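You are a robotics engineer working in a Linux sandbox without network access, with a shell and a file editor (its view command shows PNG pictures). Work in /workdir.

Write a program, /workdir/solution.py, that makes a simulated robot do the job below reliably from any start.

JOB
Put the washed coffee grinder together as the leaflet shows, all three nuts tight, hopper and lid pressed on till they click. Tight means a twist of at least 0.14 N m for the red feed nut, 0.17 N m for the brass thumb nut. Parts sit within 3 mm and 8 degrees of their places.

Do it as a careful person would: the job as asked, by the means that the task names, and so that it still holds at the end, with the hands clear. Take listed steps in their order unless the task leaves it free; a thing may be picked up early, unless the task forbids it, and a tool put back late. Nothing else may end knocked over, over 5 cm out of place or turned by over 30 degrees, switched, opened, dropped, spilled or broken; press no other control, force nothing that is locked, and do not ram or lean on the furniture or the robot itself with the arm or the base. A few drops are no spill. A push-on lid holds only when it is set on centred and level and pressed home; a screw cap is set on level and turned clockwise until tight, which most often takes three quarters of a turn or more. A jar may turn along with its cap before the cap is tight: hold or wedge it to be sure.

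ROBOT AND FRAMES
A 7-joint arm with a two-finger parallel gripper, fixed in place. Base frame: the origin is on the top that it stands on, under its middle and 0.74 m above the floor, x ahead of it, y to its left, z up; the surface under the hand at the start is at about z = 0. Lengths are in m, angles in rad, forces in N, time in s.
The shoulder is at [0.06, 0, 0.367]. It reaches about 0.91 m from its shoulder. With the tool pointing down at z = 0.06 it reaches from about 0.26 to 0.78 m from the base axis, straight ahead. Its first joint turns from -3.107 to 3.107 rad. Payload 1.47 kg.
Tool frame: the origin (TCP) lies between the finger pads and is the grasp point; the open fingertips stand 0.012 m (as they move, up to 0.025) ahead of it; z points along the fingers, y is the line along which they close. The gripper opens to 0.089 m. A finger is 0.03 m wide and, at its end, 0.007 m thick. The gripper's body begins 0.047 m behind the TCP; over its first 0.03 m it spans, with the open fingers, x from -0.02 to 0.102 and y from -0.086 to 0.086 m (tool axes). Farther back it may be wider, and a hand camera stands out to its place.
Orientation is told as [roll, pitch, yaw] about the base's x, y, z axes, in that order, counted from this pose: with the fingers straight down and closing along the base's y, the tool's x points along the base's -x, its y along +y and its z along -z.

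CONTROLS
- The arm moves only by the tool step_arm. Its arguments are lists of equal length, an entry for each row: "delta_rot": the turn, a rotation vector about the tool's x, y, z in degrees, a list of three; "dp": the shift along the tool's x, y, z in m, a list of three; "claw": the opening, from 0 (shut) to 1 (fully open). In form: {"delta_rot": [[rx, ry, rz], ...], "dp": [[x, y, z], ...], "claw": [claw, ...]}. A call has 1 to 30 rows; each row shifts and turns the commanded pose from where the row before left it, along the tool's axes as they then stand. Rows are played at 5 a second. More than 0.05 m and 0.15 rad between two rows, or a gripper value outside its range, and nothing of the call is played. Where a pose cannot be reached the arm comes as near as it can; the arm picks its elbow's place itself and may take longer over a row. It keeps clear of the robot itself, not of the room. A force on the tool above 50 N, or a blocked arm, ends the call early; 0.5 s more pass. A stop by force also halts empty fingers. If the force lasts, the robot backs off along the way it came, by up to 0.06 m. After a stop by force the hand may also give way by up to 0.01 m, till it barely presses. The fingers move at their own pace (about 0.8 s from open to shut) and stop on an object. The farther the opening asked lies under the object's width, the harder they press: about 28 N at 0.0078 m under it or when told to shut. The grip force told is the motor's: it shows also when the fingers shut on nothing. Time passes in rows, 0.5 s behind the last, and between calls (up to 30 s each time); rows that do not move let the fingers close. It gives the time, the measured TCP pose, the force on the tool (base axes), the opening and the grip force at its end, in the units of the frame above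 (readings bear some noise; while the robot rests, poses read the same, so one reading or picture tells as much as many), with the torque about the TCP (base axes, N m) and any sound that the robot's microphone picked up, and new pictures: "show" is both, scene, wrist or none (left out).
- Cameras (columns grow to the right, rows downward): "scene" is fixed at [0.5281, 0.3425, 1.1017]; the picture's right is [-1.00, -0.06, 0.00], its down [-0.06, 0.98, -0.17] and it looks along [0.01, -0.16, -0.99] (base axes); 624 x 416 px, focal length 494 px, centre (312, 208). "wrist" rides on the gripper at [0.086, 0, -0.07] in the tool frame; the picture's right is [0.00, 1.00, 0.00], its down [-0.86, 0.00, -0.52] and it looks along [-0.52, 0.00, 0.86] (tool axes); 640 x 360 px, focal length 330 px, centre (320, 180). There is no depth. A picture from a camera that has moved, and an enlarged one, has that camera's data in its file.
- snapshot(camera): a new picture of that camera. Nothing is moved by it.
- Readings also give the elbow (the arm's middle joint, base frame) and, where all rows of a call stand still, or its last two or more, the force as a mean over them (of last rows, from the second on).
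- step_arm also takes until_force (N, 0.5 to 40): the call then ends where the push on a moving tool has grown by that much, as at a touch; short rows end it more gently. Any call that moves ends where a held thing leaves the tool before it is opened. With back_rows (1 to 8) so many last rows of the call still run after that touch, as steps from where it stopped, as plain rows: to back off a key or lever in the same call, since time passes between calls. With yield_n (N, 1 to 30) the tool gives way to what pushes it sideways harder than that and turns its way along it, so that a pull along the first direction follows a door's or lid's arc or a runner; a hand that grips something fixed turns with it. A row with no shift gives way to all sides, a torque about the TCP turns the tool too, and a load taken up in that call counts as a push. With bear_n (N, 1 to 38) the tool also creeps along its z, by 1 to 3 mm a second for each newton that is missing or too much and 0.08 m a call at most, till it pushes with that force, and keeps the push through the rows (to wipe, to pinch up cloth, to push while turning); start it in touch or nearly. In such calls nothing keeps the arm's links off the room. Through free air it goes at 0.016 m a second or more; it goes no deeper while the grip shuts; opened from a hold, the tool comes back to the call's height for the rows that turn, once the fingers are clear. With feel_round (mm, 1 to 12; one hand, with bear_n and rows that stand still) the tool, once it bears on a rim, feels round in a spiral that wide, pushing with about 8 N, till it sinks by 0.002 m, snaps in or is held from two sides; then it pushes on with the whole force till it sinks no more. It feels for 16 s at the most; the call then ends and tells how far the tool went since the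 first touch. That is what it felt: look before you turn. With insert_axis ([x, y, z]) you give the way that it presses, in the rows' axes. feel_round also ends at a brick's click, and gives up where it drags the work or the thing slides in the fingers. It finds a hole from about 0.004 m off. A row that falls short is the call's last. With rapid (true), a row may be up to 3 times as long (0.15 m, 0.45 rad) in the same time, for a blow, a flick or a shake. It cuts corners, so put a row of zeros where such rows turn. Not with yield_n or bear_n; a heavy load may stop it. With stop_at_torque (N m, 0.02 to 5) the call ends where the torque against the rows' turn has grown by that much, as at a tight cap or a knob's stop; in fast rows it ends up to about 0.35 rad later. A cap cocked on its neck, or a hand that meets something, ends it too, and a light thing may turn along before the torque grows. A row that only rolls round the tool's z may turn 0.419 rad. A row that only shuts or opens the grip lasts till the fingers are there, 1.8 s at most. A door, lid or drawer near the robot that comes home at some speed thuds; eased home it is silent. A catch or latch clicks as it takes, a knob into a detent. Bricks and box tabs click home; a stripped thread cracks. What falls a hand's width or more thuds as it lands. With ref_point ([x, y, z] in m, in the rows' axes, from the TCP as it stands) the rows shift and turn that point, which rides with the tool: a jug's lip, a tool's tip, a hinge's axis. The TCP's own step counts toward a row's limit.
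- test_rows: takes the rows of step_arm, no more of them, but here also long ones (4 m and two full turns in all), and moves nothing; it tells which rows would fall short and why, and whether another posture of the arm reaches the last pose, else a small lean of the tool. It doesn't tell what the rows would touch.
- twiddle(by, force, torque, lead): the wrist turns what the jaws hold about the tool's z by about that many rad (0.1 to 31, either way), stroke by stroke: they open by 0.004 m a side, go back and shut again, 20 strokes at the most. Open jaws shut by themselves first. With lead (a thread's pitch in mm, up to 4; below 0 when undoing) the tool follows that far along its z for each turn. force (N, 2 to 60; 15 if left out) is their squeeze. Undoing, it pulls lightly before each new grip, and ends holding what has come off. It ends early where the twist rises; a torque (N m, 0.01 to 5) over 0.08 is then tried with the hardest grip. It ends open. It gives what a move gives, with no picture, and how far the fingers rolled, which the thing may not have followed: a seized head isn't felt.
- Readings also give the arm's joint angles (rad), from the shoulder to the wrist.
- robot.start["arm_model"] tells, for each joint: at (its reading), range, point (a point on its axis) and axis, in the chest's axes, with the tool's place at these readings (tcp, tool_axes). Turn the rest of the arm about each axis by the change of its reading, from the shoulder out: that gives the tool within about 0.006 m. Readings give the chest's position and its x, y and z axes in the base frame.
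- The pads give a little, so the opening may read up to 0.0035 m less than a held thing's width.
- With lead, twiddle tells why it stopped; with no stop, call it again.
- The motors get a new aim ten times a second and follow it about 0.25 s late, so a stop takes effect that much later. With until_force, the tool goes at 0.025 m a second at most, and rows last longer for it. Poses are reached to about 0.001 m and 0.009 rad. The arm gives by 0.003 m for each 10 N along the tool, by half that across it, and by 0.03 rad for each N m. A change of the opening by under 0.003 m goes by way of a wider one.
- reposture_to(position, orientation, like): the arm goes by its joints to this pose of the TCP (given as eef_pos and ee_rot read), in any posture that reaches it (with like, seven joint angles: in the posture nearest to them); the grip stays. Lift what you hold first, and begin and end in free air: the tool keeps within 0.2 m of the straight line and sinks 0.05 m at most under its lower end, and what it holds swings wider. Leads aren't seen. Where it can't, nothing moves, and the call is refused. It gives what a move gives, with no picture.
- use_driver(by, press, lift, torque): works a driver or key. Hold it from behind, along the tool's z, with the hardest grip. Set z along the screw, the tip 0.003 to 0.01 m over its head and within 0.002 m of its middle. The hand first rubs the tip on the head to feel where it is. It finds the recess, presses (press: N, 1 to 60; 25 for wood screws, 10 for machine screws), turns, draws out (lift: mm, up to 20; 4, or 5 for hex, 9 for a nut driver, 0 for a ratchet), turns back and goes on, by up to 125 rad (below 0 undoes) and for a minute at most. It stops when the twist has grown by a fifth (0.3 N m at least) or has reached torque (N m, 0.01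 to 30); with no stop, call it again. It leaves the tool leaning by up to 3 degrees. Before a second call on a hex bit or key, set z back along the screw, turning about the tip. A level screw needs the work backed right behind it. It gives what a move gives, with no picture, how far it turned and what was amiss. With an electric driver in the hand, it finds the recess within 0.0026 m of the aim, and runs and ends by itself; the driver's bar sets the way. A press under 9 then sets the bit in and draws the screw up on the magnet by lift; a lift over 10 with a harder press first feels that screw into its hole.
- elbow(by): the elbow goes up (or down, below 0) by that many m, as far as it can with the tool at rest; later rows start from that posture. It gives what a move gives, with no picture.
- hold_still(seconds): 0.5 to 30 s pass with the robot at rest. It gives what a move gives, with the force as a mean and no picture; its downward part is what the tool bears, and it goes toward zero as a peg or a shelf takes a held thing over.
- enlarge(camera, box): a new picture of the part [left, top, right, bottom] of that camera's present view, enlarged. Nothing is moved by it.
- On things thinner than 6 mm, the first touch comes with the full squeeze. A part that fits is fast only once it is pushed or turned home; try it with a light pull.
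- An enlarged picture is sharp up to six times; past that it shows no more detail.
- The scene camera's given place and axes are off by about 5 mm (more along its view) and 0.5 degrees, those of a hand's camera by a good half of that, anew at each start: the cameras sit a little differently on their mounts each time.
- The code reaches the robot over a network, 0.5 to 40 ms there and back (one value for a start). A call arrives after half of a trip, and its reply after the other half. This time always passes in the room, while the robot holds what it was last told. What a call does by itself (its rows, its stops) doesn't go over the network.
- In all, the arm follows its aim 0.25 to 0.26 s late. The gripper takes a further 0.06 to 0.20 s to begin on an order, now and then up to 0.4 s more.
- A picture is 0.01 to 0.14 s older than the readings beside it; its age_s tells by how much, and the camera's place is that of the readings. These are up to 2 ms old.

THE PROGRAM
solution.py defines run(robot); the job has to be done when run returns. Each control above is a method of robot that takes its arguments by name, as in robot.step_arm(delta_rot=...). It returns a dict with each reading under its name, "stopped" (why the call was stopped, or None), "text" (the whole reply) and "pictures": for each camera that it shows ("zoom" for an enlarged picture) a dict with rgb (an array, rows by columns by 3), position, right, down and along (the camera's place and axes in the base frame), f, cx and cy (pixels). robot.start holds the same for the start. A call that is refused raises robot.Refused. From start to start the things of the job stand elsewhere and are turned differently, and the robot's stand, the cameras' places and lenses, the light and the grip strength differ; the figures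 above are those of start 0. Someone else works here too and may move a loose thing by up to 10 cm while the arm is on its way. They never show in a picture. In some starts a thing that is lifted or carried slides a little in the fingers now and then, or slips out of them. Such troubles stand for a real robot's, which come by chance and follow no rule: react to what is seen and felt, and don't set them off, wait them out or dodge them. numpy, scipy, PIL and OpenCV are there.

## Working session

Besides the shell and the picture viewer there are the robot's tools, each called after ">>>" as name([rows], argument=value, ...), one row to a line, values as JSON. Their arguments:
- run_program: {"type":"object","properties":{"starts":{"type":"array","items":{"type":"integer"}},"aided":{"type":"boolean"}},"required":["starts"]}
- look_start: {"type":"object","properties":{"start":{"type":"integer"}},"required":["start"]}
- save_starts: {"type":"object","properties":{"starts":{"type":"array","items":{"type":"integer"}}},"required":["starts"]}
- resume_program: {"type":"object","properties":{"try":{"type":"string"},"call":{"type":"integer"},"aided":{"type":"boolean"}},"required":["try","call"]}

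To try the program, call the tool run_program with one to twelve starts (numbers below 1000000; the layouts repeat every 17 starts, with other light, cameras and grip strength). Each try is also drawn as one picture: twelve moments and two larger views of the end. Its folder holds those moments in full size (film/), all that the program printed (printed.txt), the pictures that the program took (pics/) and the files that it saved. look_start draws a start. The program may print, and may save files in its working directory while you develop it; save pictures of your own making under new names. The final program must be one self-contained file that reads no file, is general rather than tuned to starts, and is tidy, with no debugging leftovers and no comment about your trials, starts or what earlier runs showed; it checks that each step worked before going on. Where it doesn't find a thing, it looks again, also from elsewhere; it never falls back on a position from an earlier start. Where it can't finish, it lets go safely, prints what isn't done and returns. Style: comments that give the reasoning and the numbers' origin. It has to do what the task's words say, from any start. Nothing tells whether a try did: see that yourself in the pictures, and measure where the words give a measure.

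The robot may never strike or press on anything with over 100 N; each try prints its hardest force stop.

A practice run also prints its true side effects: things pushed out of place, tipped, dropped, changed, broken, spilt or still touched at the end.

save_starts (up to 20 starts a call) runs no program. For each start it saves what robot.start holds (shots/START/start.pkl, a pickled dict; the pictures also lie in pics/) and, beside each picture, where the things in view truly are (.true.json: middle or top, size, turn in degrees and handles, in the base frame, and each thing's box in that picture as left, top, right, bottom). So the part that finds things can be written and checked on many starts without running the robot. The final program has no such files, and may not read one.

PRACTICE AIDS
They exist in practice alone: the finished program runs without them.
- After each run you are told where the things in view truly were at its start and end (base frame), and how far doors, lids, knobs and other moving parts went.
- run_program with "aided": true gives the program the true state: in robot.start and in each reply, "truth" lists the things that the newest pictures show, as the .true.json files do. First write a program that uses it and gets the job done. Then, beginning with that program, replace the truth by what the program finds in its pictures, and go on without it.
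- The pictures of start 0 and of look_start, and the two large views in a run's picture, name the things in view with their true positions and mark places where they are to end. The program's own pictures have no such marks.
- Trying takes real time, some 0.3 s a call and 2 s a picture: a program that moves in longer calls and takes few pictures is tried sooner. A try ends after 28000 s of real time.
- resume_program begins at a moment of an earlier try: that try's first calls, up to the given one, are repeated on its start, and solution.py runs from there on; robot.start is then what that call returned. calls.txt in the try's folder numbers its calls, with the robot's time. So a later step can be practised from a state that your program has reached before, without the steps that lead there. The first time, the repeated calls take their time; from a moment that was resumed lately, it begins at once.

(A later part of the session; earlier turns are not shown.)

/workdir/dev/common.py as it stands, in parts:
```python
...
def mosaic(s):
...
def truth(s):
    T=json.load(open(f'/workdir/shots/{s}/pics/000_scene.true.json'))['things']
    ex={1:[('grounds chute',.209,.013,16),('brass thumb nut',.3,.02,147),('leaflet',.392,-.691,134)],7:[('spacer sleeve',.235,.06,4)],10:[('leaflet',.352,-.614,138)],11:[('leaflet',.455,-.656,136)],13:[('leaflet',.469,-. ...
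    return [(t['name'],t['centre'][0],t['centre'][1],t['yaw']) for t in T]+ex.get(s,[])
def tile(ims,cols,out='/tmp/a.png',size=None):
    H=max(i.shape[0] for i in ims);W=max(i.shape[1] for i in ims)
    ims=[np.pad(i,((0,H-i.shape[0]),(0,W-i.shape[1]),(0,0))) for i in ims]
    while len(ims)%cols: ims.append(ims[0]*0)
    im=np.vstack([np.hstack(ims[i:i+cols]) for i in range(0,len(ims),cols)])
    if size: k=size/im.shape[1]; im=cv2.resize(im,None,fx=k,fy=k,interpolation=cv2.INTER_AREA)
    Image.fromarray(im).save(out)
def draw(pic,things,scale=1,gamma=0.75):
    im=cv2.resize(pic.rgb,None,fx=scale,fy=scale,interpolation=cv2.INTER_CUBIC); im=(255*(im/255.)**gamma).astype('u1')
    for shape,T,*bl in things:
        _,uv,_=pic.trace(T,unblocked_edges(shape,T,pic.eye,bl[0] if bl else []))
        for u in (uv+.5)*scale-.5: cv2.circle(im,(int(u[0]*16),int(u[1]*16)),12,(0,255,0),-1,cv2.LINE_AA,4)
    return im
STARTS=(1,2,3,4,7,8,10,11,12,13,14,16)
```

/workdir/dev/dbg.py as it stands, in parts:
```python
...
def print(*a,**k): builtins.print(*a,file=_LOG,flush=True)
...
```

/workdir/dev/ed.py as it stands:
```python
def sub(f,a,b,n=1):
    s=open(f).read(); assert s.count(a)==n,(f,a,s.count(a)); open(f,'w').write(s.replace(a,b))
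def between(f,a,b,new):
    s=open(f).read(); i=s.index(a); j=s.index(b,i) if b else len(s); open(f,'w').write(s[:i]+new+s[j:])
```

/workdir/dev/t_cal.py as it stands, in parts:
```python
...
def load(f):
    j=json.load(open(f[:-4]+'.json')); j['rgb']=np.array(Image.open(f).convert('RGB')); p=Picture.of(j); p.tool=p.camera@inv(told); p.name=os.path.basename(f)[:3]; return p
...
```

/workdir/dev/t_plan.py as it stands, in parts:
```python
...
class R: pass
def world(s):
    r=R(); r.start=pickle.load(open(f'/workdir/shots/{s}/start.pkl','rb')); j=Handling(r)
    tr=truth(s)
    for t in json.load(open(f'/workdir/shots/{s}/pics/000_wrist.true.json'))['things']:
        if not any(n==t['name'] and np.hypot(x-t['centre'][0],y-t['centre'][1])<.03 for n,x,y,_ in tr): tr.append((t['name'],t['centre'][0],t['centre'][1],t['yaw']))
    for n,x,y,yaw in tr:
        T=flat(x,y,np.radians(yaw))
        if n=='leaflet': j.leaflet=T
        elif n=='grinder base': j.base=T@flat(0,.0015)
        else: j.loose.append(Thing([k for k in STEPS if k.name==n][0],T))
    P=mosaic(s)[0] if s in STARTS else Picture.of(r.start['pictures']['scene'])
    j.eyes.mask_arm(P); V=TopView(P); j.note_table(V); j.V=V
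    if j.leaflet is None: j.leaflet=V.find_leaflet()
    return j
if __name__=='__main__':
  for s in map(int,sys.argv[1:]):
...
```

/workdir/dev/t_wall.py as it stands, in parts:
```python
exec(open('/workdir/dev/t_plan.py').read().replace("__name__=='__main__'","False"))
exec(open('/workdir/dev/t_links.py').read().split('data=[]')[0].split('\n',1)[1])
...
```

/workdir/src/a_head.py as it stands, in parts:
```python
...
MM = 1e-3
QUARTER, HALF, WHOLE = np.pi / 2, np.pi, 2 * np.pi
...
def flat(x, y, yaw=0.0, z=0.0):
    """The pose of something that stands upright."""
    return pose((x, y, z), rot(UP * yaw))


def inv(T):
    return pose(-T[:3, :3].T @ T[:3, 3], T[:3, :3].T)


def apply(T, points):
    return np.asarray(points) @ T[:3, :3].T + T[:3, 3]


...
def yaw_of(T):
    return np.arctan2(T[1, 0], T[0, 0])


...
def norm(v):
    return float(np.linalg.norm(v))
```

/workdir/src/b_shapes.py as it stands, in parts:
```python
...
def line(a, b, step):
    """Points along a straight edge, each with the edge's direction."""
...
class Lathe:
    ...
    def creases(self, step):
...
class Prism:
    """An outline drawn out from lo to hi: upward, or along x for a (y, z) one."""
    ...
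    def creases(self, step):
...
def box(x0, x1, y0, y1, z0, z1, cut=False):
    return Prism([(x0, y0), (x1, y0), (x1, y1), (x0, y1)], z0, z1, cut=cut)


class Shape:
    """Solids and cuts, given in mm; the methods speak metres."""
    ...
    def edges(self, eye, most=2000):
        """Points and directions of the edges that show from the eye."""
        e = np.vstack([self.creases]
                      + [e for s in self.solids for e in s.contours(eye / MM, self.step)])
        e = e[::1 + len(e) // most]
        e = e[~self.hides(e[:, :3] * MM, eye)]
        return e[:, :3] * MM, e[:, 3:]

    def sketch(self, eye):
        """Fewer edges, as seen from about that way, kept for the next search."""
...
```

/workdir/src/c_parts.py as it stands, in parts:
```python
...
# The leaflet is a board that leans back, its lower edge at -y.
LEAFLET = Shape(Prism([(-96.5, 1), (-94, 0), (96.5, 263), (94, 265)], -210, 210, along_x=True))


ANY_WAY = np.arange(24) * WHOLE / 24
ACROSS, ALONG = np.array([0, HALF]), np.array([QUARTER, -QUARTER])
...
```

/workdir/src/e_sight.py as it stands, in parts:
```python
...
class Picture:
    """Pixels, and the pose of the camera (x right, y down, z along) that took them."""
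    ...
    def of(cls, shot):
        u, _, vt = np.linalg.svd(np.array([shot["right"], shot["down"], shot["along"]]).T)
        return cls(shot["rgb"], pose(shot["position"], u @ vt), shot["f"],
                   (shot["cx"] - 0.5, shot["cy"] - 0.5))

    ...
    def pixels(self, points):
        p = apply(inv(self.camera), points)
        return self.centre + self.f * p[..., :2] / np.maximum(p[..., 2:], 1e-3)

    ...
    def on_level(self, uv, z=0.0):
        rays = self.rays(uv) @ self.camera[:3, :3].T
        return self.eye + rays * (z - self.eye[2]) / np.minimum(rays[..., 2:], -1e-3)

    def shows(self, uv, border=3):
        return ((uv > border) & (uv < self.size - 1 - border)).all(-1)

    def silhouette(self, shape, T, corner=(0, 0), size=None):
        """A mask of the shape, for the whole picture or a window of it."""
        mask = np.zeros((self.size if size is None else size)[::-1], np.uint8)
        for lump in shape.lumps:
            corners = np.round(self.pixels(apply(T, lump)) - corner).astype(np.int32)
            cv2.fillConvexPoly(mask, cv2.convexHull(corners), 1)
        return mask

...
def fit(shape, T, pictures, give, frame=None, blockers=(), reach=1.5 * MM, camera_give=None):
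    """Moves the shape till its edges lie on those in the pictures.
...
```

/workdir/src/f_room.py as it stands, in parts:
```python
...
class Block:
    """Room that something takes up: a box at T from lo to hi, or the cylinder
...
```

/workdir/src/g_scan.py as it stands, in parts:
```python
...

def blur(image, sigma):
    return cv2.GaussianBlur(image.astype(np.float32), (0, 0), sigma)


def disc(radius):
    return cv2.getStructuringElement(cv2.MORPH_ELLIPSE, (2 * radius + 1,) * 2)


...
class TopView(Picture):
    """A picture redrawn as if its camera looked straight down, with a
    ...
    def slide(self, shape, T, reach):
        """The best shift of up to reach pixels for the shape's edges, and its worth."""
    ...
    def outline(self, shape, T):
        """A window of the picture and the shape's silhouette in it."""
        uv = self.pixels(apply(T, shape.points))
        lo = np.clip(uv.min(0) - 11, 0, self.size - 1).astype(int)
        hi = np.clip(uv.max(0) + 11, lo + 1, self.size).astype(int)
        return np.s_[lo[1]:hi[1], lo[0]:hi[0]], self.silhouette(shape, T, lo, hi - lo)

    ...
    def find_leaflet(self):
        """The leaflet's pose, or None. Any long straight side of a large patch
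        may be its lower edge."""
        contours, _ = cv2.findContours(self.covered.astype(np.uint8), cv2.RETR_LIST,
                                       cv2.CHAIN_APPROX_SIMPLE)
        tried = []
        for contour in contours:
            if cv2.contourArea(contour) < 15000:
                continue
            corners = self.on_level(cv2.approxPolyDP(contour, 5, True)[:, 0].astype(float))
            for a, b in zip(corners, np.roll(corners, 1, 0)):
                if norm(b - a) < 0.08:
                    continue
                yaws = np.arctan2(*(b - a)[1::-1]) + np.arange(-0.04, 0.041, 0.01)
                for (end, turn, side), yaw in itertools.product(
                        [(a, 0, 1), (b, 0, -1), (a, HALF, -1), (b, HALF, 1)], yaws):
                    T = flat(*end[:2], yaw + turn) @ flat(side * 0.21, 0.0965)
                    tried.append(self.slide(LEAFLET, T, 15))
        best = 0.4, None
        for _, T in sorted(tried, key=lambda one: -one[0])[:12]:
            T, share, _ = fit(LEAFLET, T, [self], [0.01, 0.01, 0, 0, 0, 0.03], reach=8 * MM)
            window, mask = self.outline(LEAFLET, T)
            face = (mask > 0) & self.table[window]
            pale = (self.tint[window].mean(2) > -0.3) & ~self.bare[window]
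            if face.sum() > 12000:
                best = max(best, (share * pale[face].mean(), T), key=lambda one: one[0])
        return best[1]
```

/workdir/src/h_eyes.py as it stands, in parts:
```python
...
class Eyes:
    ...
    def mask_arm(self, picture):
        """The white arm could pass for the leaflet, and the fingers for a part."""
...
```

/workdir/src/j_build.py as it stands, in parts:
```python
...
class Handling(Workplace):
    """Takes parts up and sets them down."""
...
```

View /tmp/a.png

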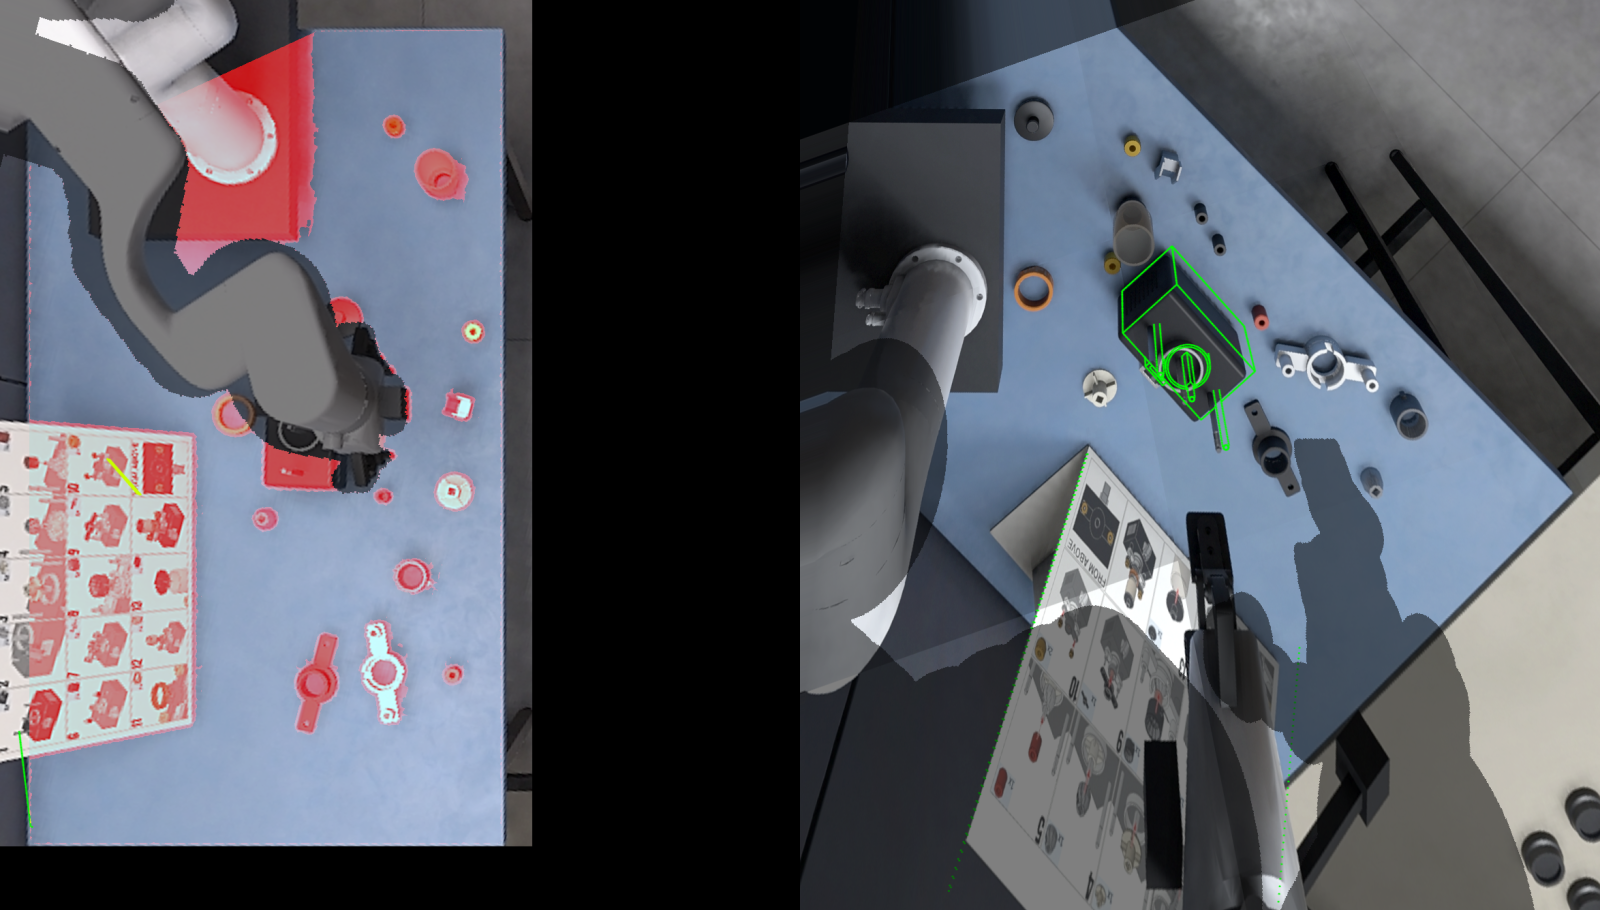

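```bash
cd /workdir && export OMP_NUM_THREADS=1 && python3 - <<'E'
exec(open('/workdir/dev/ed.py').read())
f='src/g_scan.py'
between(f,'        tried = []\n        for contour in contours:',None,'''        tried = []

        def in_view(T):  # a few edges fit anywhere: 40 % of them are to be in the picture
            points = apply(T, LEAFLET.sketch(apply(inv(T), self.eye))[0])
            return min(self.shows(self.pixels(points)).mean() / 0.4, 1)

        for contour in contours:
            if cv2.contourArea(contour) < 15000:
                continue
            corners = self.on_level(cv2.approxPolyDP(contour, 5, True)[:, 0].astype(float))
            for a, b in zip(corners, np.roll(corners, 1, 0)):
                if norm(b - a) < 0.08:
                    continue
                yaws = np.arctan2(*(b - a)[1::-1]) + np.arange(-0.04, 0.041, 0.01)
                for (end, turn, side), yaw in itertools.product(
                        [(a, 0, 1), (b, 0, -1), (a, HALF, -1), (b, HALF, 1)], yaws):
                    worth, T = self.slide(
                        LEAFLET, flat(*end[:2], yaw + turn) @ flat(side * 0.21, 0.0965), 15)
                    tried.append((worth * in_view(T), T))
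        best = 0.4, None
        for _, T in sorted(tried, key=lambda one: -one[0])[:12]:
            T, share, _ = fit(LEAFLET, T, [self], [0.01, 0.01, 0, 0, 0, 0.03], reach=8 * MM)
            window, mask = self.outline(LEAFLET, T)
            face = (mask > 0) & self.table[window]
            pale = (self.tint[window].mean(2) > -0.3) & ~self.bare[window]
            if face.sum() > 12000:
                best = max(best, (share * in_view(T) * pale[face].mean(), T), key=lambda one: one[0])
        return best[1]

''')
E
cat > dev/t_leaf.py <<'E'
exec(open('/workdir/dev/t_plan.py').read().replace("__name__=='__main__'","False").replace("j.eyes.mask_arm(P)","None").replace('return j','return j',1))
src=open('/workdir/src/g_scan.py').read().replace("        return best[1]","        return best").replace('def blur','def blur'); exec(src)
ims=[]
for s in range(17):
    r=R(); r.start=pickle.load(open(f'/workdir/shots/{s}/start.pkl','rb')); j=Handling(r)
    P=Picture.of(r.start['pictures']['scene']); j.eyes.mask_arm(P); out=[]
    for Q in [P]+([mosaic(s)[0]]+mosaic(s)[1] if s in STARTS else []):
        try: sc,T=TopView(Q).find_leaflet()
        except Trouble: continue
        out.append(None if T is None else '%.2f(%.0f,%.0f,%.0f)'%(sc,*T[:2,3]*1e3,np.degrees(yaw_of(T))))
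    print(s,[(round(x*1e3),round(y*1e3),round(w)) for n,x,y,w in truth(s) if n=='leaflet'],out,flush=True)
E
timeout 570 python3 dev/t_leaf.py
```

```text
0 [(733, -214, -176)] ['0.76(736,-206,-176)']
1 [(392, -691, 134)] ['0.61(395,-688,134)', '0.61(390,-692,134)', None, '0.50(384,-692,132)', '0.40(580,-619,-47)', '0.55(390,-697,133)']
2 [(499, -572, 118)] ['0.66(497,-566,120)', '0.65(489,-571,120)', None, '0.72(498,-580,117)', '0.79(496,-575,118)', None]
3 [(671, -122, 170)] ['0.64(675,-128,174)', '0.73(674,-115,170)', None, None, None, '0.40(655,-137,164)']
4 [(383, -501, 132)] ['0.78(388,-488,133)', '0.81(367,-510,133)', None, '0.74(372,-505,131)', None, None]
5 [] ['0.63(454,-578,132)']
6 [] ['0.47(-136,-650,-107)']
7 [] ['0.76(376,-756,138)', '0.78(380,-753,138)', None, None, '0.43(356,-764,135)', None]
8 [] ['0.47(422,-510,138)', '0.67(418,-516,139)', None, '0.66(410,-523,134)', None, None]
9 [] ['0.63(429,-507,134)']
10 [(352, -614, 138)] ['0.62(346,-622,136)', '0.62(346,-622,137)', None, '0.56(349,-627,135)', None, None]
11 [(455, -656, 136)] ['0.61(467,-659,134)', '0.63(452,-676,136)', None, '0.66(440,-664,132)', None, None]
12 [] [None, None, '0.61(326,-530,134)', None, '0.48(422,-655,129)', None]
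13 [(469, -637, 141)] ['0.66(448,-647,142)', '0.66(448,-647,142)', None, None, None, '0.50(465,-647,139)']
14 [] ['0.69(346,-636,131)', '0.81(354,-627,132)', None, '0.74(355,-622,127)', None, None]
15 [] ['0.59(522,-690,141)']
16 [] ['0.86(751,-230,-179)', '0.84(751,-233,-179)', None, None, None, None]
```

```bash
cd /workdir && export OMP_NUM_THREADS=1 && cat > /tmp/t.py <<'E'
exec(open('/workdir/dev/t_plan.py').read().replace("__name__=='__main__'","False"))
src=open('/workdir/src/g_scan.py').read().replace("                best = max(best, (share","                band=(cv2.dilate(mask,disc(10))>cv2.dilate(mask,disc(5)))&self.table[window]; ALL.append((share,in_view(T),pale[face].mean(),self.bare[window][band].mean(),self.bare[window][face].mean(),T))\n                best = max(best, (share"); exec(src)
ims=[]
for s,k in ((6,0),(12,4),(12,2),(1,4),(8,0),(7,4)):
    r=R(); r.start=pickle.load(open(f'/workdir/shots/{s}/start.pkl','rb')); j=Handling(r)
    P=Picture.of(r.start['pictures']['scene']); j.eyes.mask_arm(P)
    Q=([P]+([mosaic(s)[0]]+mosaic(s)[1] if s in STARTS else []))[k]
    ALL=[]; V=TopView(Q); T=V.find_leaflet(); print(s,k)
    for a in ALL[::2]: print('  ',np.array(a[:5]).round(2),(a[5][:2,3]*1e3).round(),np.degrees(yaw_of(a[5])).round())
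    im=draw(V,[(LEAFLET,a[5]) for a in ALL[:1]]+[(LEAFLET,T)]); im[~V.valid]//=2; im[V.covered,0]=200; k=600/max(im.shape); ims.append(cv2.resize(im,None,fx=k,fy=k,interpolation=cv2.INTER_AREA))
tile(ims,3)
E
python3 /tmp/t.py
```

```text
6 0
   [0.58 1.   0.77 0.14 0.08] [-131. -661.] -108.0
   [0.36 1.   0.4  0.38 0.16] [-1. 11.] -152.0
   [0.59 1.   0.79 0.12 0.05] [-136. -650.] -107.0
   [0.46 1.   0.7  0.69 0.2 ] [-121. -520.] 91.0
12 4
   [0.94 0.61 0.79 0.38 0.12] [ 419. -657.] 129.0
   [0.94 0.64 0.79 0.51 0.12] [ 422. -655.] 129.0
   [0.94 0.61 0.78 0.54 0.13] [ 426. -655.] 131.0
   [0.58 0.82 0.57 1.   0.11] [ 331. -520.] 134.0
   [0.91 0.64 0.78 0.79 0.13] [ 430. -653.] 131.0
   [0.91 0.64 0.77 0.79 0.16] [ 434. -650.] 131.0
12 2
   [1.   0.85 0.71 0.44 0.  ] [ 324. -532.] 134.0
   [1.   0.85 0.72 0.5  0.  ] [ 326. -530.] 134.0
   [1.   0.8  0.7  0.12 0.  ] [ 320. -537.] 134.0
   [0.71 0.8  0.65 0.38 0.  ] [ 327. -542.] 130.0
   [0.71 0.8  0.64 0.34 0.  ] [ 325. -544.] 130.0
1 4
   [0.59 1.   0.59 0.56 0.05] [ 573. -609.] -46.0
   [0.4  1.   0.34 0.56 0.27] [ 399. -432.] -46.0
   [0.43 1.   0.34 0.57 0.27] [ 395. -428.] -45.0
   [0.39 1.   0.34 0.56 0.27] [ 400. -434.] -45.0
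   [0.6  1.   0.58 0.6  0.06] [ 576. -606.] -44.0
8 0
   [0.56 1.   0.84 0.89 0.03] [ 423. -509.] 138.0
   [0.55 1.   0.84 0.9  0.04] [ 423. -509.] 138.0
   [0.55 1.   0.85 0.85 0.02] [ 421. -511.] 138.0
   [0.54 1.   0.85 0.85 0.02] [ 421. -511.] 138.0
   [0.5  1.   0.68 0.7  0.24] [ 550. -631.] 140.0
   [0.49 1.   0.69 0.71 0.22] [ 543. -632.] 137.0
7 4
   [0.72 0.86 0.7  0.1  0.  ] [ 356. -764.] 135.0
   [0.52 0.79 0.71 0.66 0.02] [ 375. -745.] 144.0
   [0.49 0.79 0.7  0.28 0.  ] [ 362. -752.] 144.0
   [0.49 0.79 0.71 0.5  0.01] [ 372. -747.] 145.0
   [0.46 0.82 0.7  0.76 0.05] [ 379. -743.] 142.0
   [0.44 1.   0.32 0.53 0.56] [ 234. -592.] -2.0
```

View /tmp/a.png

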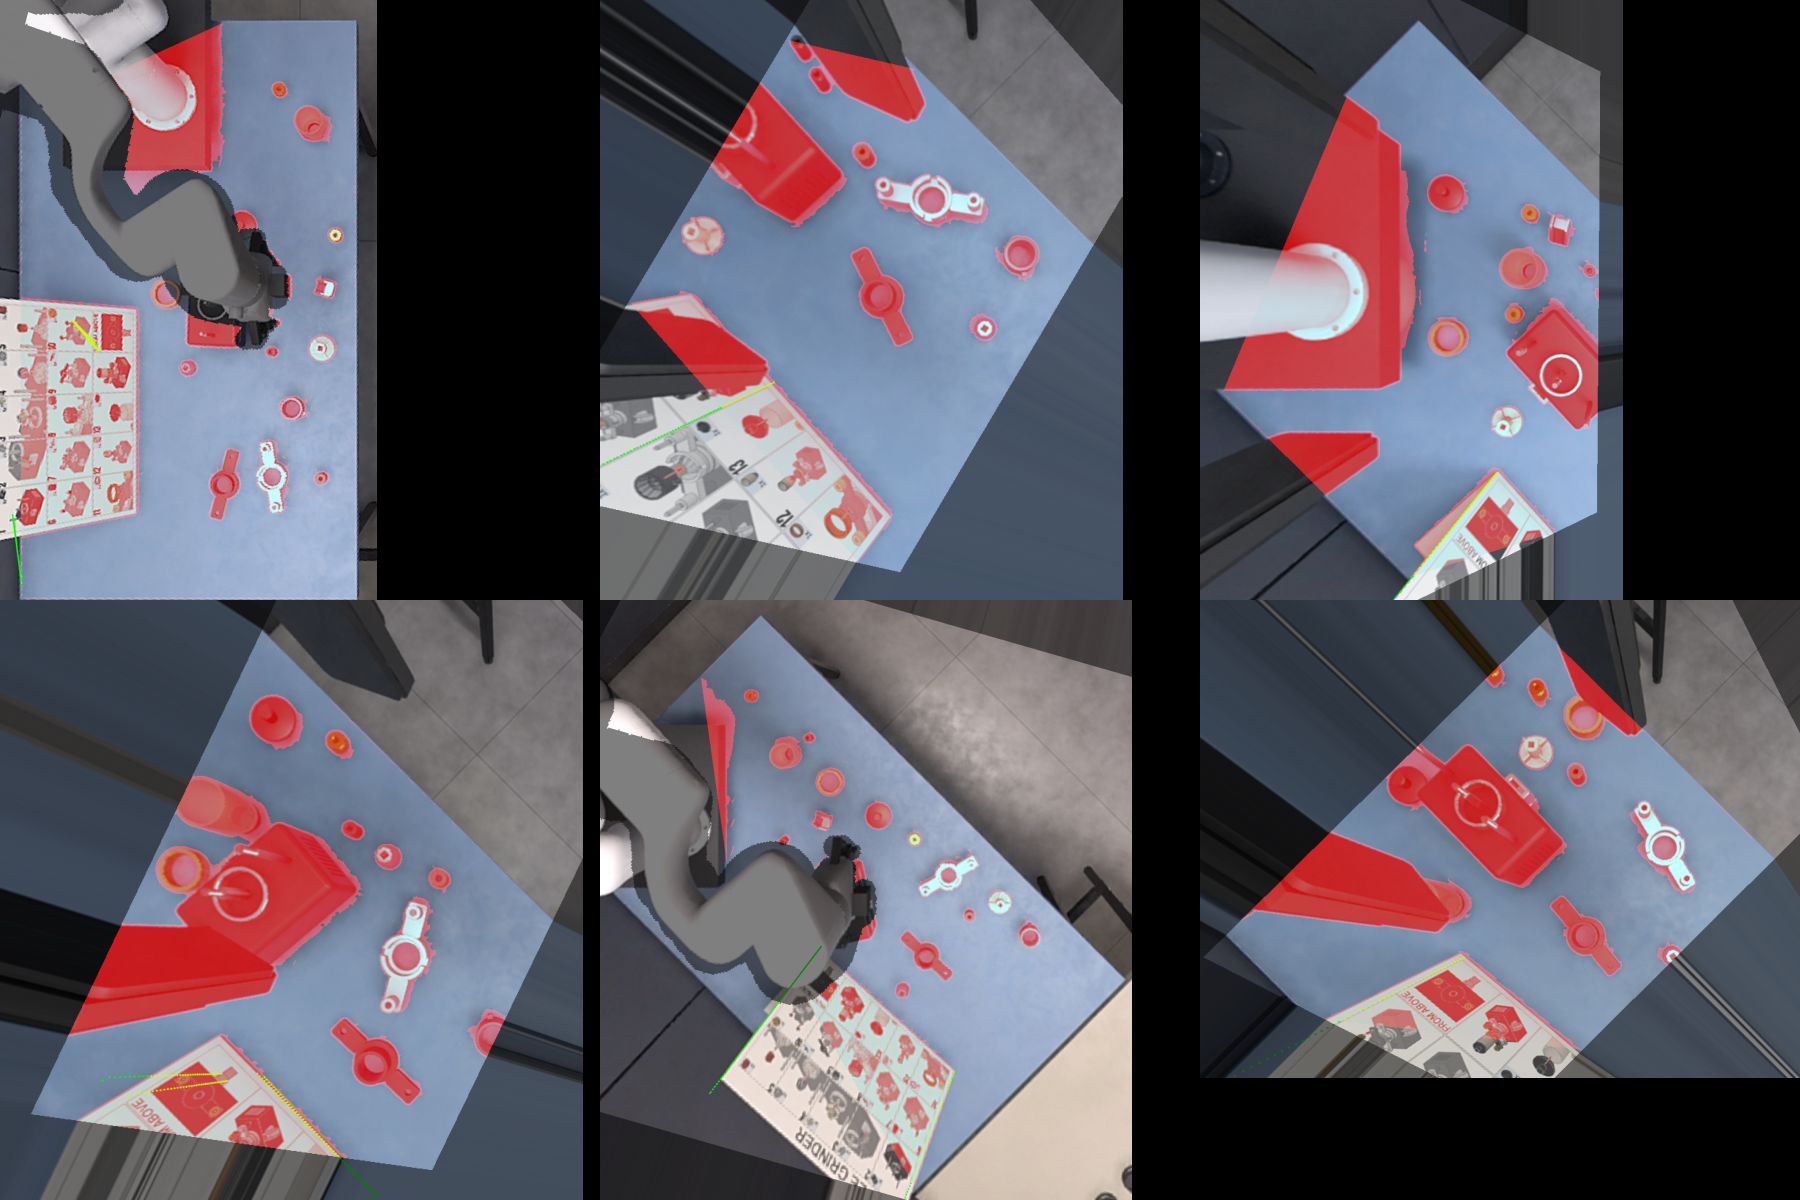

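```bash
cd /workdir && export OMP_NUM_THREADS=1 && python3 - <<'E'
exec(open('/workdir/dev/ed.py').read())
sub('src/c_parts.py','''-210, 210, along_x=True))
''','''-210, 210, along_x=True))
FACE = np.array([(-210, -96.5, 1), (210, -96.5, 1), (210, 94, 265), (-210, 94, 265)])
LEAFLET.creases = np.vstack([line(a, b, 5) for a, b in zip(FACE, np.roll(FACE, 1, 0))])
''')
f='src/g_scan.py'
sub(f,'''            points = apply(T, LEAFLET.sketch(apply(inv(T), self.eye))[0])
            return min(self.shows(self.pixels(points)).mean() / 0.4, 1)
''','''            points = apply(T, LEAFLET.creases[:, :3] * MM)
            return min(self.source.shows(self.source.pixels(points)).mean() / 0.4, 1)
''')
sub(f,'''            if face.sum() > 12000:
                best = max(best, (share * in_view(T) * pale[face].mean(), T), key=lambda one: one[0])
''','''            # The table shows before its lower edge, and nowhere through it.
            before = self.pixels(apply(T, np.linspace((-0.2, -0.11, 0), (0.2, -0.11, 0), 40)))
            u, v = before[self.shows(before)].astype(int).T
            if face.sum() > 12000 and self.bare[v, u].sum() > 10:
                score = share * in_view(T) * pale[face].mean() * (1 - 2 * self.bare[window][face].mean())
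                best = max(best, (score, T), key=lambda one: one[0])
''')
E
sed -i 's/for Q in \[P\]+(\(.*\)):$/for Q in [P]+(\1):/' dev/t_leaf.py; sed -i 's/^for s in range(17):/for s in map(int,sys.argv[1:]):/' dev/t_leaf.py; (python3 dev/t_leaf.py 0 1 2 3 4 5 6 7 8 >/tmp/p1 & python3 dev/t_leaf.py 9 10 11 12 13 14 15 16 > /tmp/p2; wait); cat /tmp/p1 /tmp/p2
```

```text
0 [(733, -214, -176)] ['0.76(737,-208,-176)']
1 [(392, -691, 134)] ['0.56(404,-691,134)', '0.55(435,-905,62)', None, None, None, '0.53(392,-695,134)']
2 [(499, -572, 118)] ['0.47(494,-557,119)', '0.41(494,-556,119)', None, None, '0.70(312,-556,-150)', '0.46(492,-574,118)']
3 [(671, -122, 170)] ['0.70(673,-118,170)', '0.78(673,-118,170)', None, None, '0.47(665,-126,170)', '0.48(659,-124,170)']
4 [(383, -501, 132)] ['0.57(382,-493,132)', '0.66(383,-494,132)', None, '0.50(376,-502,132)', None, '0.46(373,-499,132)']
5 [] ['0.51(478,-770,55)']
6 [] ['0.65(-262,-767,11)']
7 [] ['0.61(391,-753,139)', '0.63(386,-747,139)', None, None, None, None]
8 [] ['0.56(476,-756,71)', '0.57(475,-757,71)', None, '0.68(183,-489,-151)', '0.60(413,-510,138)', None]
9 [] ['0.54(413,-523,134)']
10 [(352, -614, 138)] ['0.59(392,-835,62)', '0.56(392,-835,62)', None, '0.54(129,-590,-150)', None, None]
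11 [(455, -656, 136)] ['0.57(459,-668,136)', '0.59(507,-886,64)', None, '0.65(237,-628,-151)', None, None]
12 [] ['0.49(310,-544,131)', None, None, None, '0.45(319,-533,132)', None]
13 [(469, -637, 141)] ['0.57(457,-635,141)', '0.57(533,-865,74)', None, None, None, '0.50(470,-643,141)']
14 [] ['0.59(355,-627,131)', '0.62(355,-626,131)', None, '0.72(127,-546,-163)', None, None]
15 [] ['0.57(496,-854,66)']
16 [] ['0.78(751,-222,-180)', '0.74(751,-220,-179)', None, '0.43(762,-226,-180)', None, None]
```

```bash
cd /workdir && export OMP_NUM_THREADS=1 && cat > /tmp/t.py <<'E'
exec(open('/workdir/dev/t_plan.py').read().replace("__name__=='__main__'","False"))
ims=[]
for s,g in ((2,(.499,-.572,118)),(4,(.383,-.501,132)),(14,(.355,-.627,131)),(16,(.751,-.22,180))):
    P=mosaic(s)[0]; T=flat(g[0],g[1],np.radians(g[2]))
    T,sh,_=fit(LEAFLET,T,[P],[.01,.01,0,0,0,.03],reach=8*MM); print(sh,len(LEAFLET.creases),len(LEAFLET.edges(apply(inv(T),P.eye))[0]))
    im=draw(P,[]); uv=P.pixels(apply(T,LEAFLET.creases[:,:3]*MM))
    for u in uv: cv2.circle(im,(int(u[0]),int(u[1])),2,(255,0,0),-1)
    for u in P.pixels(apply(T,LEAFLET.edges(apply(inv(T),P.eye))[0])): cv2.circle(im,(int(u[0]),int(u[1])),2,(0,255,0),-1)
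    lo=np.clip(uv.min(0)-40,0,P.size).astype(int); hi=np.clip(uv.max(0)+40,0,P.size).astype(int); ims.append(im[lo[1]:hi[1],lo[0]:hi[0]])
tile(ims,2,size=1400)
E
python3 /tmp/t.py
```

```text
0.46308724832214765 298 298
0.774869109947644 298 298
0.8941176470588236 298 298
0.6043956043956044 298 298
```

View /tmp/a.png

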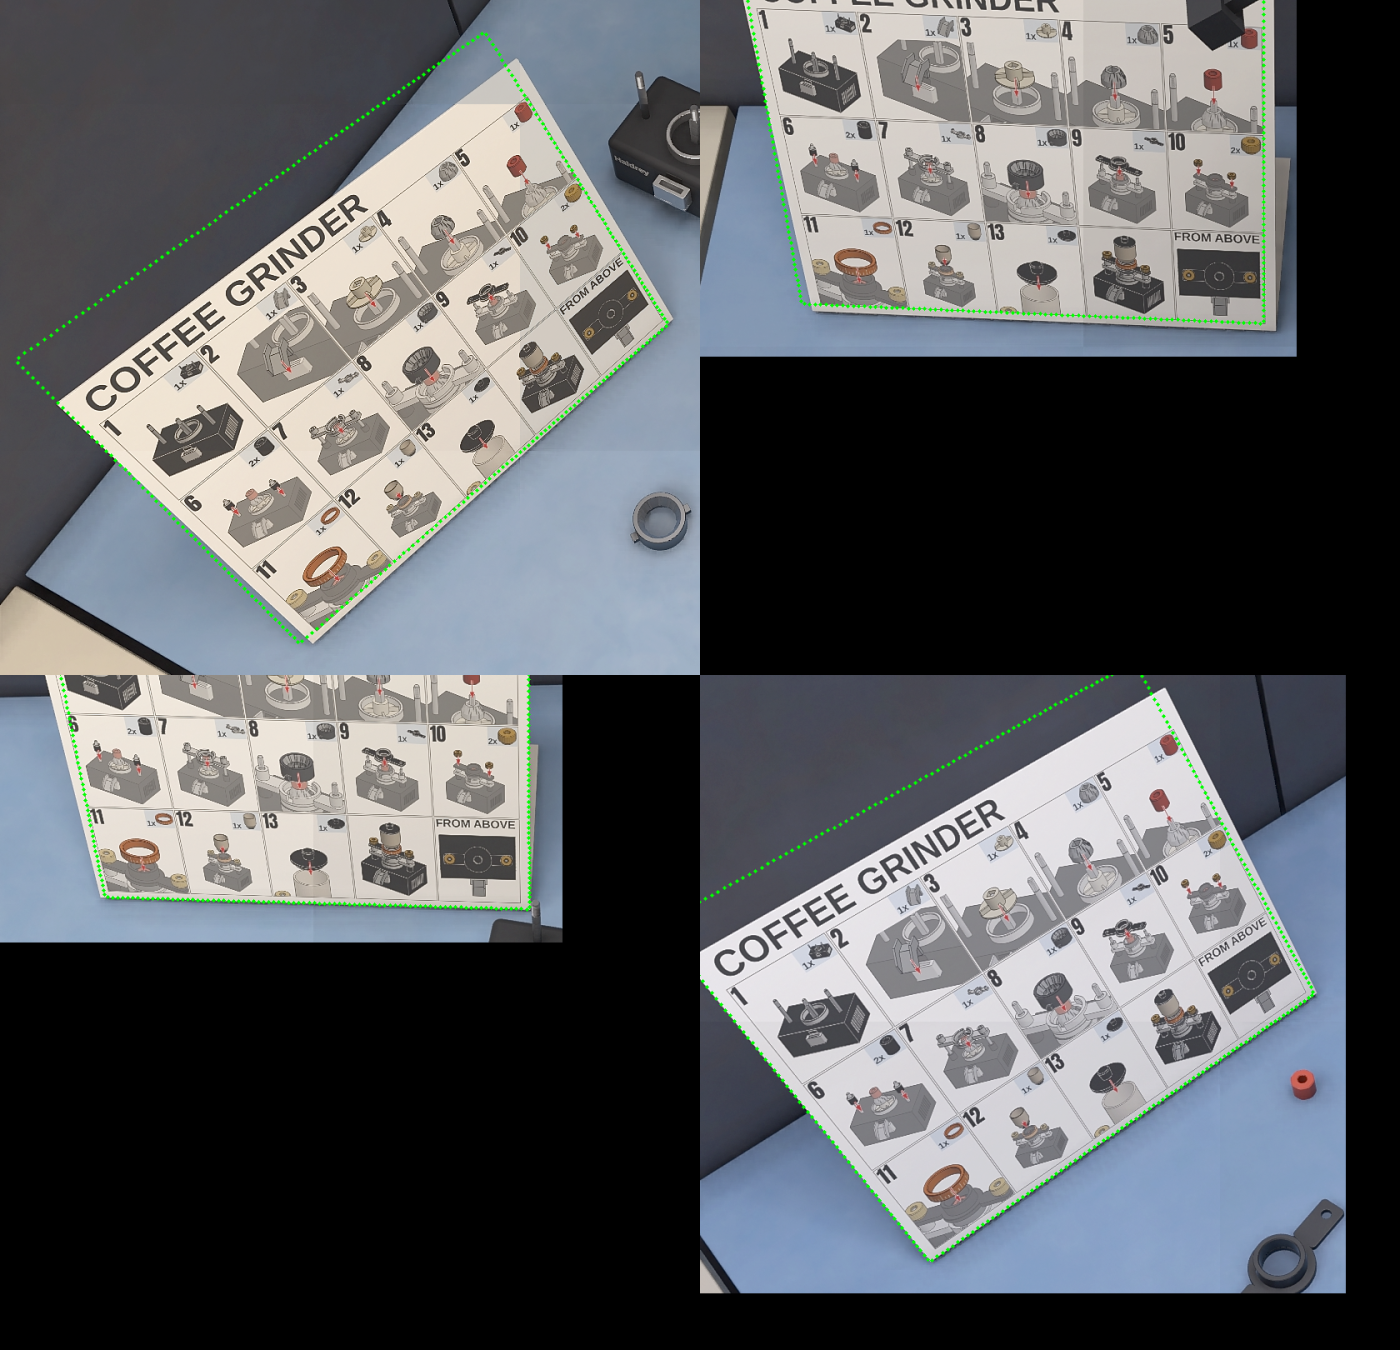

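```bash
cd /workdir && export OMP_NUM_THREADS=1 && cat > /tmp/t.py <<'E'
exec(open('/workdir/dev/t_plan.py').read().replace("__name__=='__main__'","False"))
from scipy.optimize import least_squares
print([t for t in json.load(open('/workdir/shots/2/pics/000_scene.true.json'))['things'] if t['name']=='leaflet'])
# corners of the board, read off the pale region
for s,g in ((2,(.499,-.572,118)),(16,(.751,-.22,180)),(6,(-.121,-.52,91))):
    P=mosaic(s)[0] if s in STARTS else Picture.of(pickle.load(open(f'/workdir/shots/{s}/start.pkl','rb'))['pictures']['scene'])
    T=flat(g[0],g[1],np.radians(g[2])); rgb=blur(P.rgb,1)
    m=((rgb.mean(2)>120)&(rgb[...,2]-rgb[...,0]<22)).astype('u1'); m=cv2.morphologyEx(m,cv2.MORPH_OPEN,disc(1))
    cs,_=cv2.findContours(m,cv2.RETR_EXTERNAL,cv2.CHAIN_APPROX_NONE); c0=P.pixels(apply(T,(0,-.03,.1)))
    c=[c for c in cs if cv2.pointPolygonTest(c,tuple(map(float,c0)),False)>0][0]; pts=c[:,0].astype(float); pts=pts[P.shows(pts,4)]
    def res(p):
        F=np.array([(-p[5],-96.5,1),(p[5],-96.5,1),(p[5],p[3],p[4]),(-p[5],p[3],p[4])])*MM
        uv=P.pixels(apply(flat(p[0],p[1],p[2]),F)).astype('f4')
        return np.r_[[cv2.pointPolygonTest(uv,tuple(q),True) for q in pts[::6].tolist()],(p[5]-210)*100]
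    r=least_squares(res,[g[0],g[1],np.radians(g[2]),42,263,210],x_scale=[.001,.001,.003,1,1,1],diff_step=1e-3,loss='cauchy',f_scale=2)
    print(s,r.x,np.median(np.abs(r.fun)),'length',np.hypot(r.x[3]+96.5,r.x[4]),'angle',np.degrees(np.arctan2(r.x[4],r.x[3]+96.5)))
E
python3 /tmp/t.py
```

```text
[{'name': 'leaflet', 'centre': [0.499, -0.572, 0.133], 'size': [0.42, 0.193, 0.265], 'yaw': 118.0, 'tilt': 0, 'foot_top_z': [0.0, 0.265], 'box': [23, 120, 269, 354]}]
2 [  0.498  -0.564   2.079  53.483 263.168 210.003] 0.4060006279840128 length 302.90664488366303 angle 60.32069231048476
16 [  0.75   -0.222   3.147  50.173 265.449 210.004] 0.31871152490497456 length 303.2759887527799 angle 61.07722236761417
6 [ -0.131  -0.609   1.57   53.647 262.56  210.   ] 0.22433944977888168 length 302.4595020835757 angle 60.23665762534185
```

```bash
cd /workdir && export OMP_NUM_THREADS=1 && python3 - <<'E'
exec(open('/workdir/dev/ed.py').read())
between('src/c_parts.py','# The leaflet is a board','\n\nANY_WAY','''# The leaflet is a board that leans back by 30 degrees over a flat foot, its
# lower edge at -y. Only its face's edges show well.
LEAFLET = Shape(Prism([(-96.5, 1), (-94, 0), (56.5, 262), (54, 264)], -210, 210, along_x=True),
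                box(-210, 210, -94, 96.5, 0, 1))
FACE = np.array([(-210, -96.5, 1), (210, -96.5, 1), (210, 54, 264), (-210, 54, 264)])
LEAFLET.creases = np.vstack([line(a, b, 5) for a, b in zip(FACE, np.roll(FACE, 1, 0))])
''')
between('src/f_room.py',"        # 10 mm are added for a place","    solids = [s for s","""        # 10 mm are added all round, for a place that is known from afar only.
        return [Block(T, (-0.22, -0.11, 0), (0.22, 0.048, 0.275), slope=275 / 158),
                Block(T, (-0.22, 0.048, 0), (0.22, 0.1, 0.275))]
""")
f='src/g_scan.py'
between(f,'    def find_leaflet(self):',None,'''    def find_leaflet(self):
        """The leaflet's pose, or None. It is a large pale patch, and any long
        straight side of such a patch may be its lower edge."""
        pale = self.covered & (self.tint.mean(2) > -0.3) & (self.tint[..., 2] < self.tint[..., 0] - 0.1)
        contours, _ = cv2.findContours(cv2.morphologyEx(pale.astype(np.uint8), cv2.MORPH_CLOSE, disc(3)),
                                       cv2.RETR_EXTERNAL, cv2.CHAIN_APPROX_SIMPLE)
        best = 0.5, None
        for hull in (cv2.convexHull(c) for c in contours if cv2.contourArea(c) > 15000):
            patch = cv2.fillConvexPoly(np.zeros(pale.shape, np.uint8), hull, 1).astype(bool) & self.table
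            corners = self.on_level(cv2.approxPolyDP(hull, 4, True)[:, 0].astype(float))
            for a, b in zip(corners, np.roll(corners, 1, 0)):
                for end, turn, side in [(a, 0, 1), (b, 0, -1), (a, HALF, -1), (b, HALF, 1)]:
                    T = flat(*end[:2], np.arctan2(*(b - a)[1::-1]) + turn) @ flat(side * 0.21, 0.0965)
                    if norm(b - a) > 0.08 and self.overlap(T, patch) > 0.6:
                        T, share, _ = fit(LEAFLET, T, [self], [0.01, 0.01, 0, 0, 0, 0.03], reach=6 * MM)
                        best = max(best, (share ** 0.5 * self.overlap(T, patch) ** 3, T),
                                   key=lambda one: one[0])
        return best[1]

    def overlap(self, T, patch):
        """How nearly a leaflet at T makes that patch. Its lower edge must be well
        in view, with the table before it."""
        before = self.pixels(apply(T, np.linspace((-0.2, -0.115, 0), (0.2, -0.115, 0), 40)))
        u, v = before[self.shows(before)].astype(int).T
        face = (self.silhouette(LEAFLET, T) > 0) & self.table
        return (face & patch).sum() / (face | patch).sum() * (self.bare[v, u].sum() > 12)

''')
E
(python3 dev/t_leaf.py 0 1 2 3 4 5 6 7 8 >/tmp/p1 2>&1 & python3 dev/t_leaf.py 9 10 11 12 13 14 15 16 > /tmp/p2 2>&1; wait); cat /tmp/p1 /tmp/p2
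```

```text
0 [(733, -214, -176)] ['0.92(737,-208,-176)']
1 [(392, -691, 134)] ['0.87(399,-686,134)', '0.90(399,-686,134)', None, '0.88(390,-691,134)', '0.83(388,-692,135)', '0.89(388,-691,134)']
2 [(499, -572, 118)] ['0.93(498,-563,119)', '0.96(499,-563,119)', None, '0.50(317,-505,-160)', '0.86(492,-576,118)', None]
3 [(671, -122, 170)] ['0.86(671,-118,170)', '0.87(671,-118,170)', None, None, '0.60(666,-126,170)', '0.85(664,-125,170)']
4 [(383, -501, 132)] ['0.84(382,-493,132)', '0.89(382,-493,132)', None, '0.90(376,-503,132)', None, '0.60(460,-595,132)']
5 [] ['0.69(456,-576,134)']
6 [] ['0.81(-130,-610,90)']
7 [] ['0.73(386,-749,139)', '0.78(386,-749,139)', None, None, '0.84(367,-751,140)', None]
8 [] ['0.77(416,-517,138)', '0.95(415,-516,138)', None, '0.89(416,-513,138)', '0.87(417,-513,138)', None]
9 [] ['0.83(414,-524,134)']
10 [(352, -614, 138)] ['0.74(354,-628,139)', '0.66(354,-628,139)', None, '0.91(352,-615,139)', None, None]
11 [(455, -656, 136)] ['0.71(462,-670,136)', '0.70(462,-670,136)', None, '0.89(456,-658,136)', '0.81(456,-659,136)', None]
12 [] ['0.61(306,-539,131)', None, '0.66(319,-532,132)', None, None, None]
13 [(469, -637, 141)] ['0.74(460,-637,141)', '0.75(457,-635,141)', None, None, None, '0.88(465,-639,141)']
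14 [] ['0.58(359,-630,131)', '0.67(353,-621,131)', None, '0.92(364,-612,131)', None, None]
15 [] ['0.82(450,-631,141)']
16 [] ['0.80(751,-222,-180)', '0.85(750,-222,-180)', None, '0.90(754,-226,180)', '0.79(754,-228,180)', None]
```

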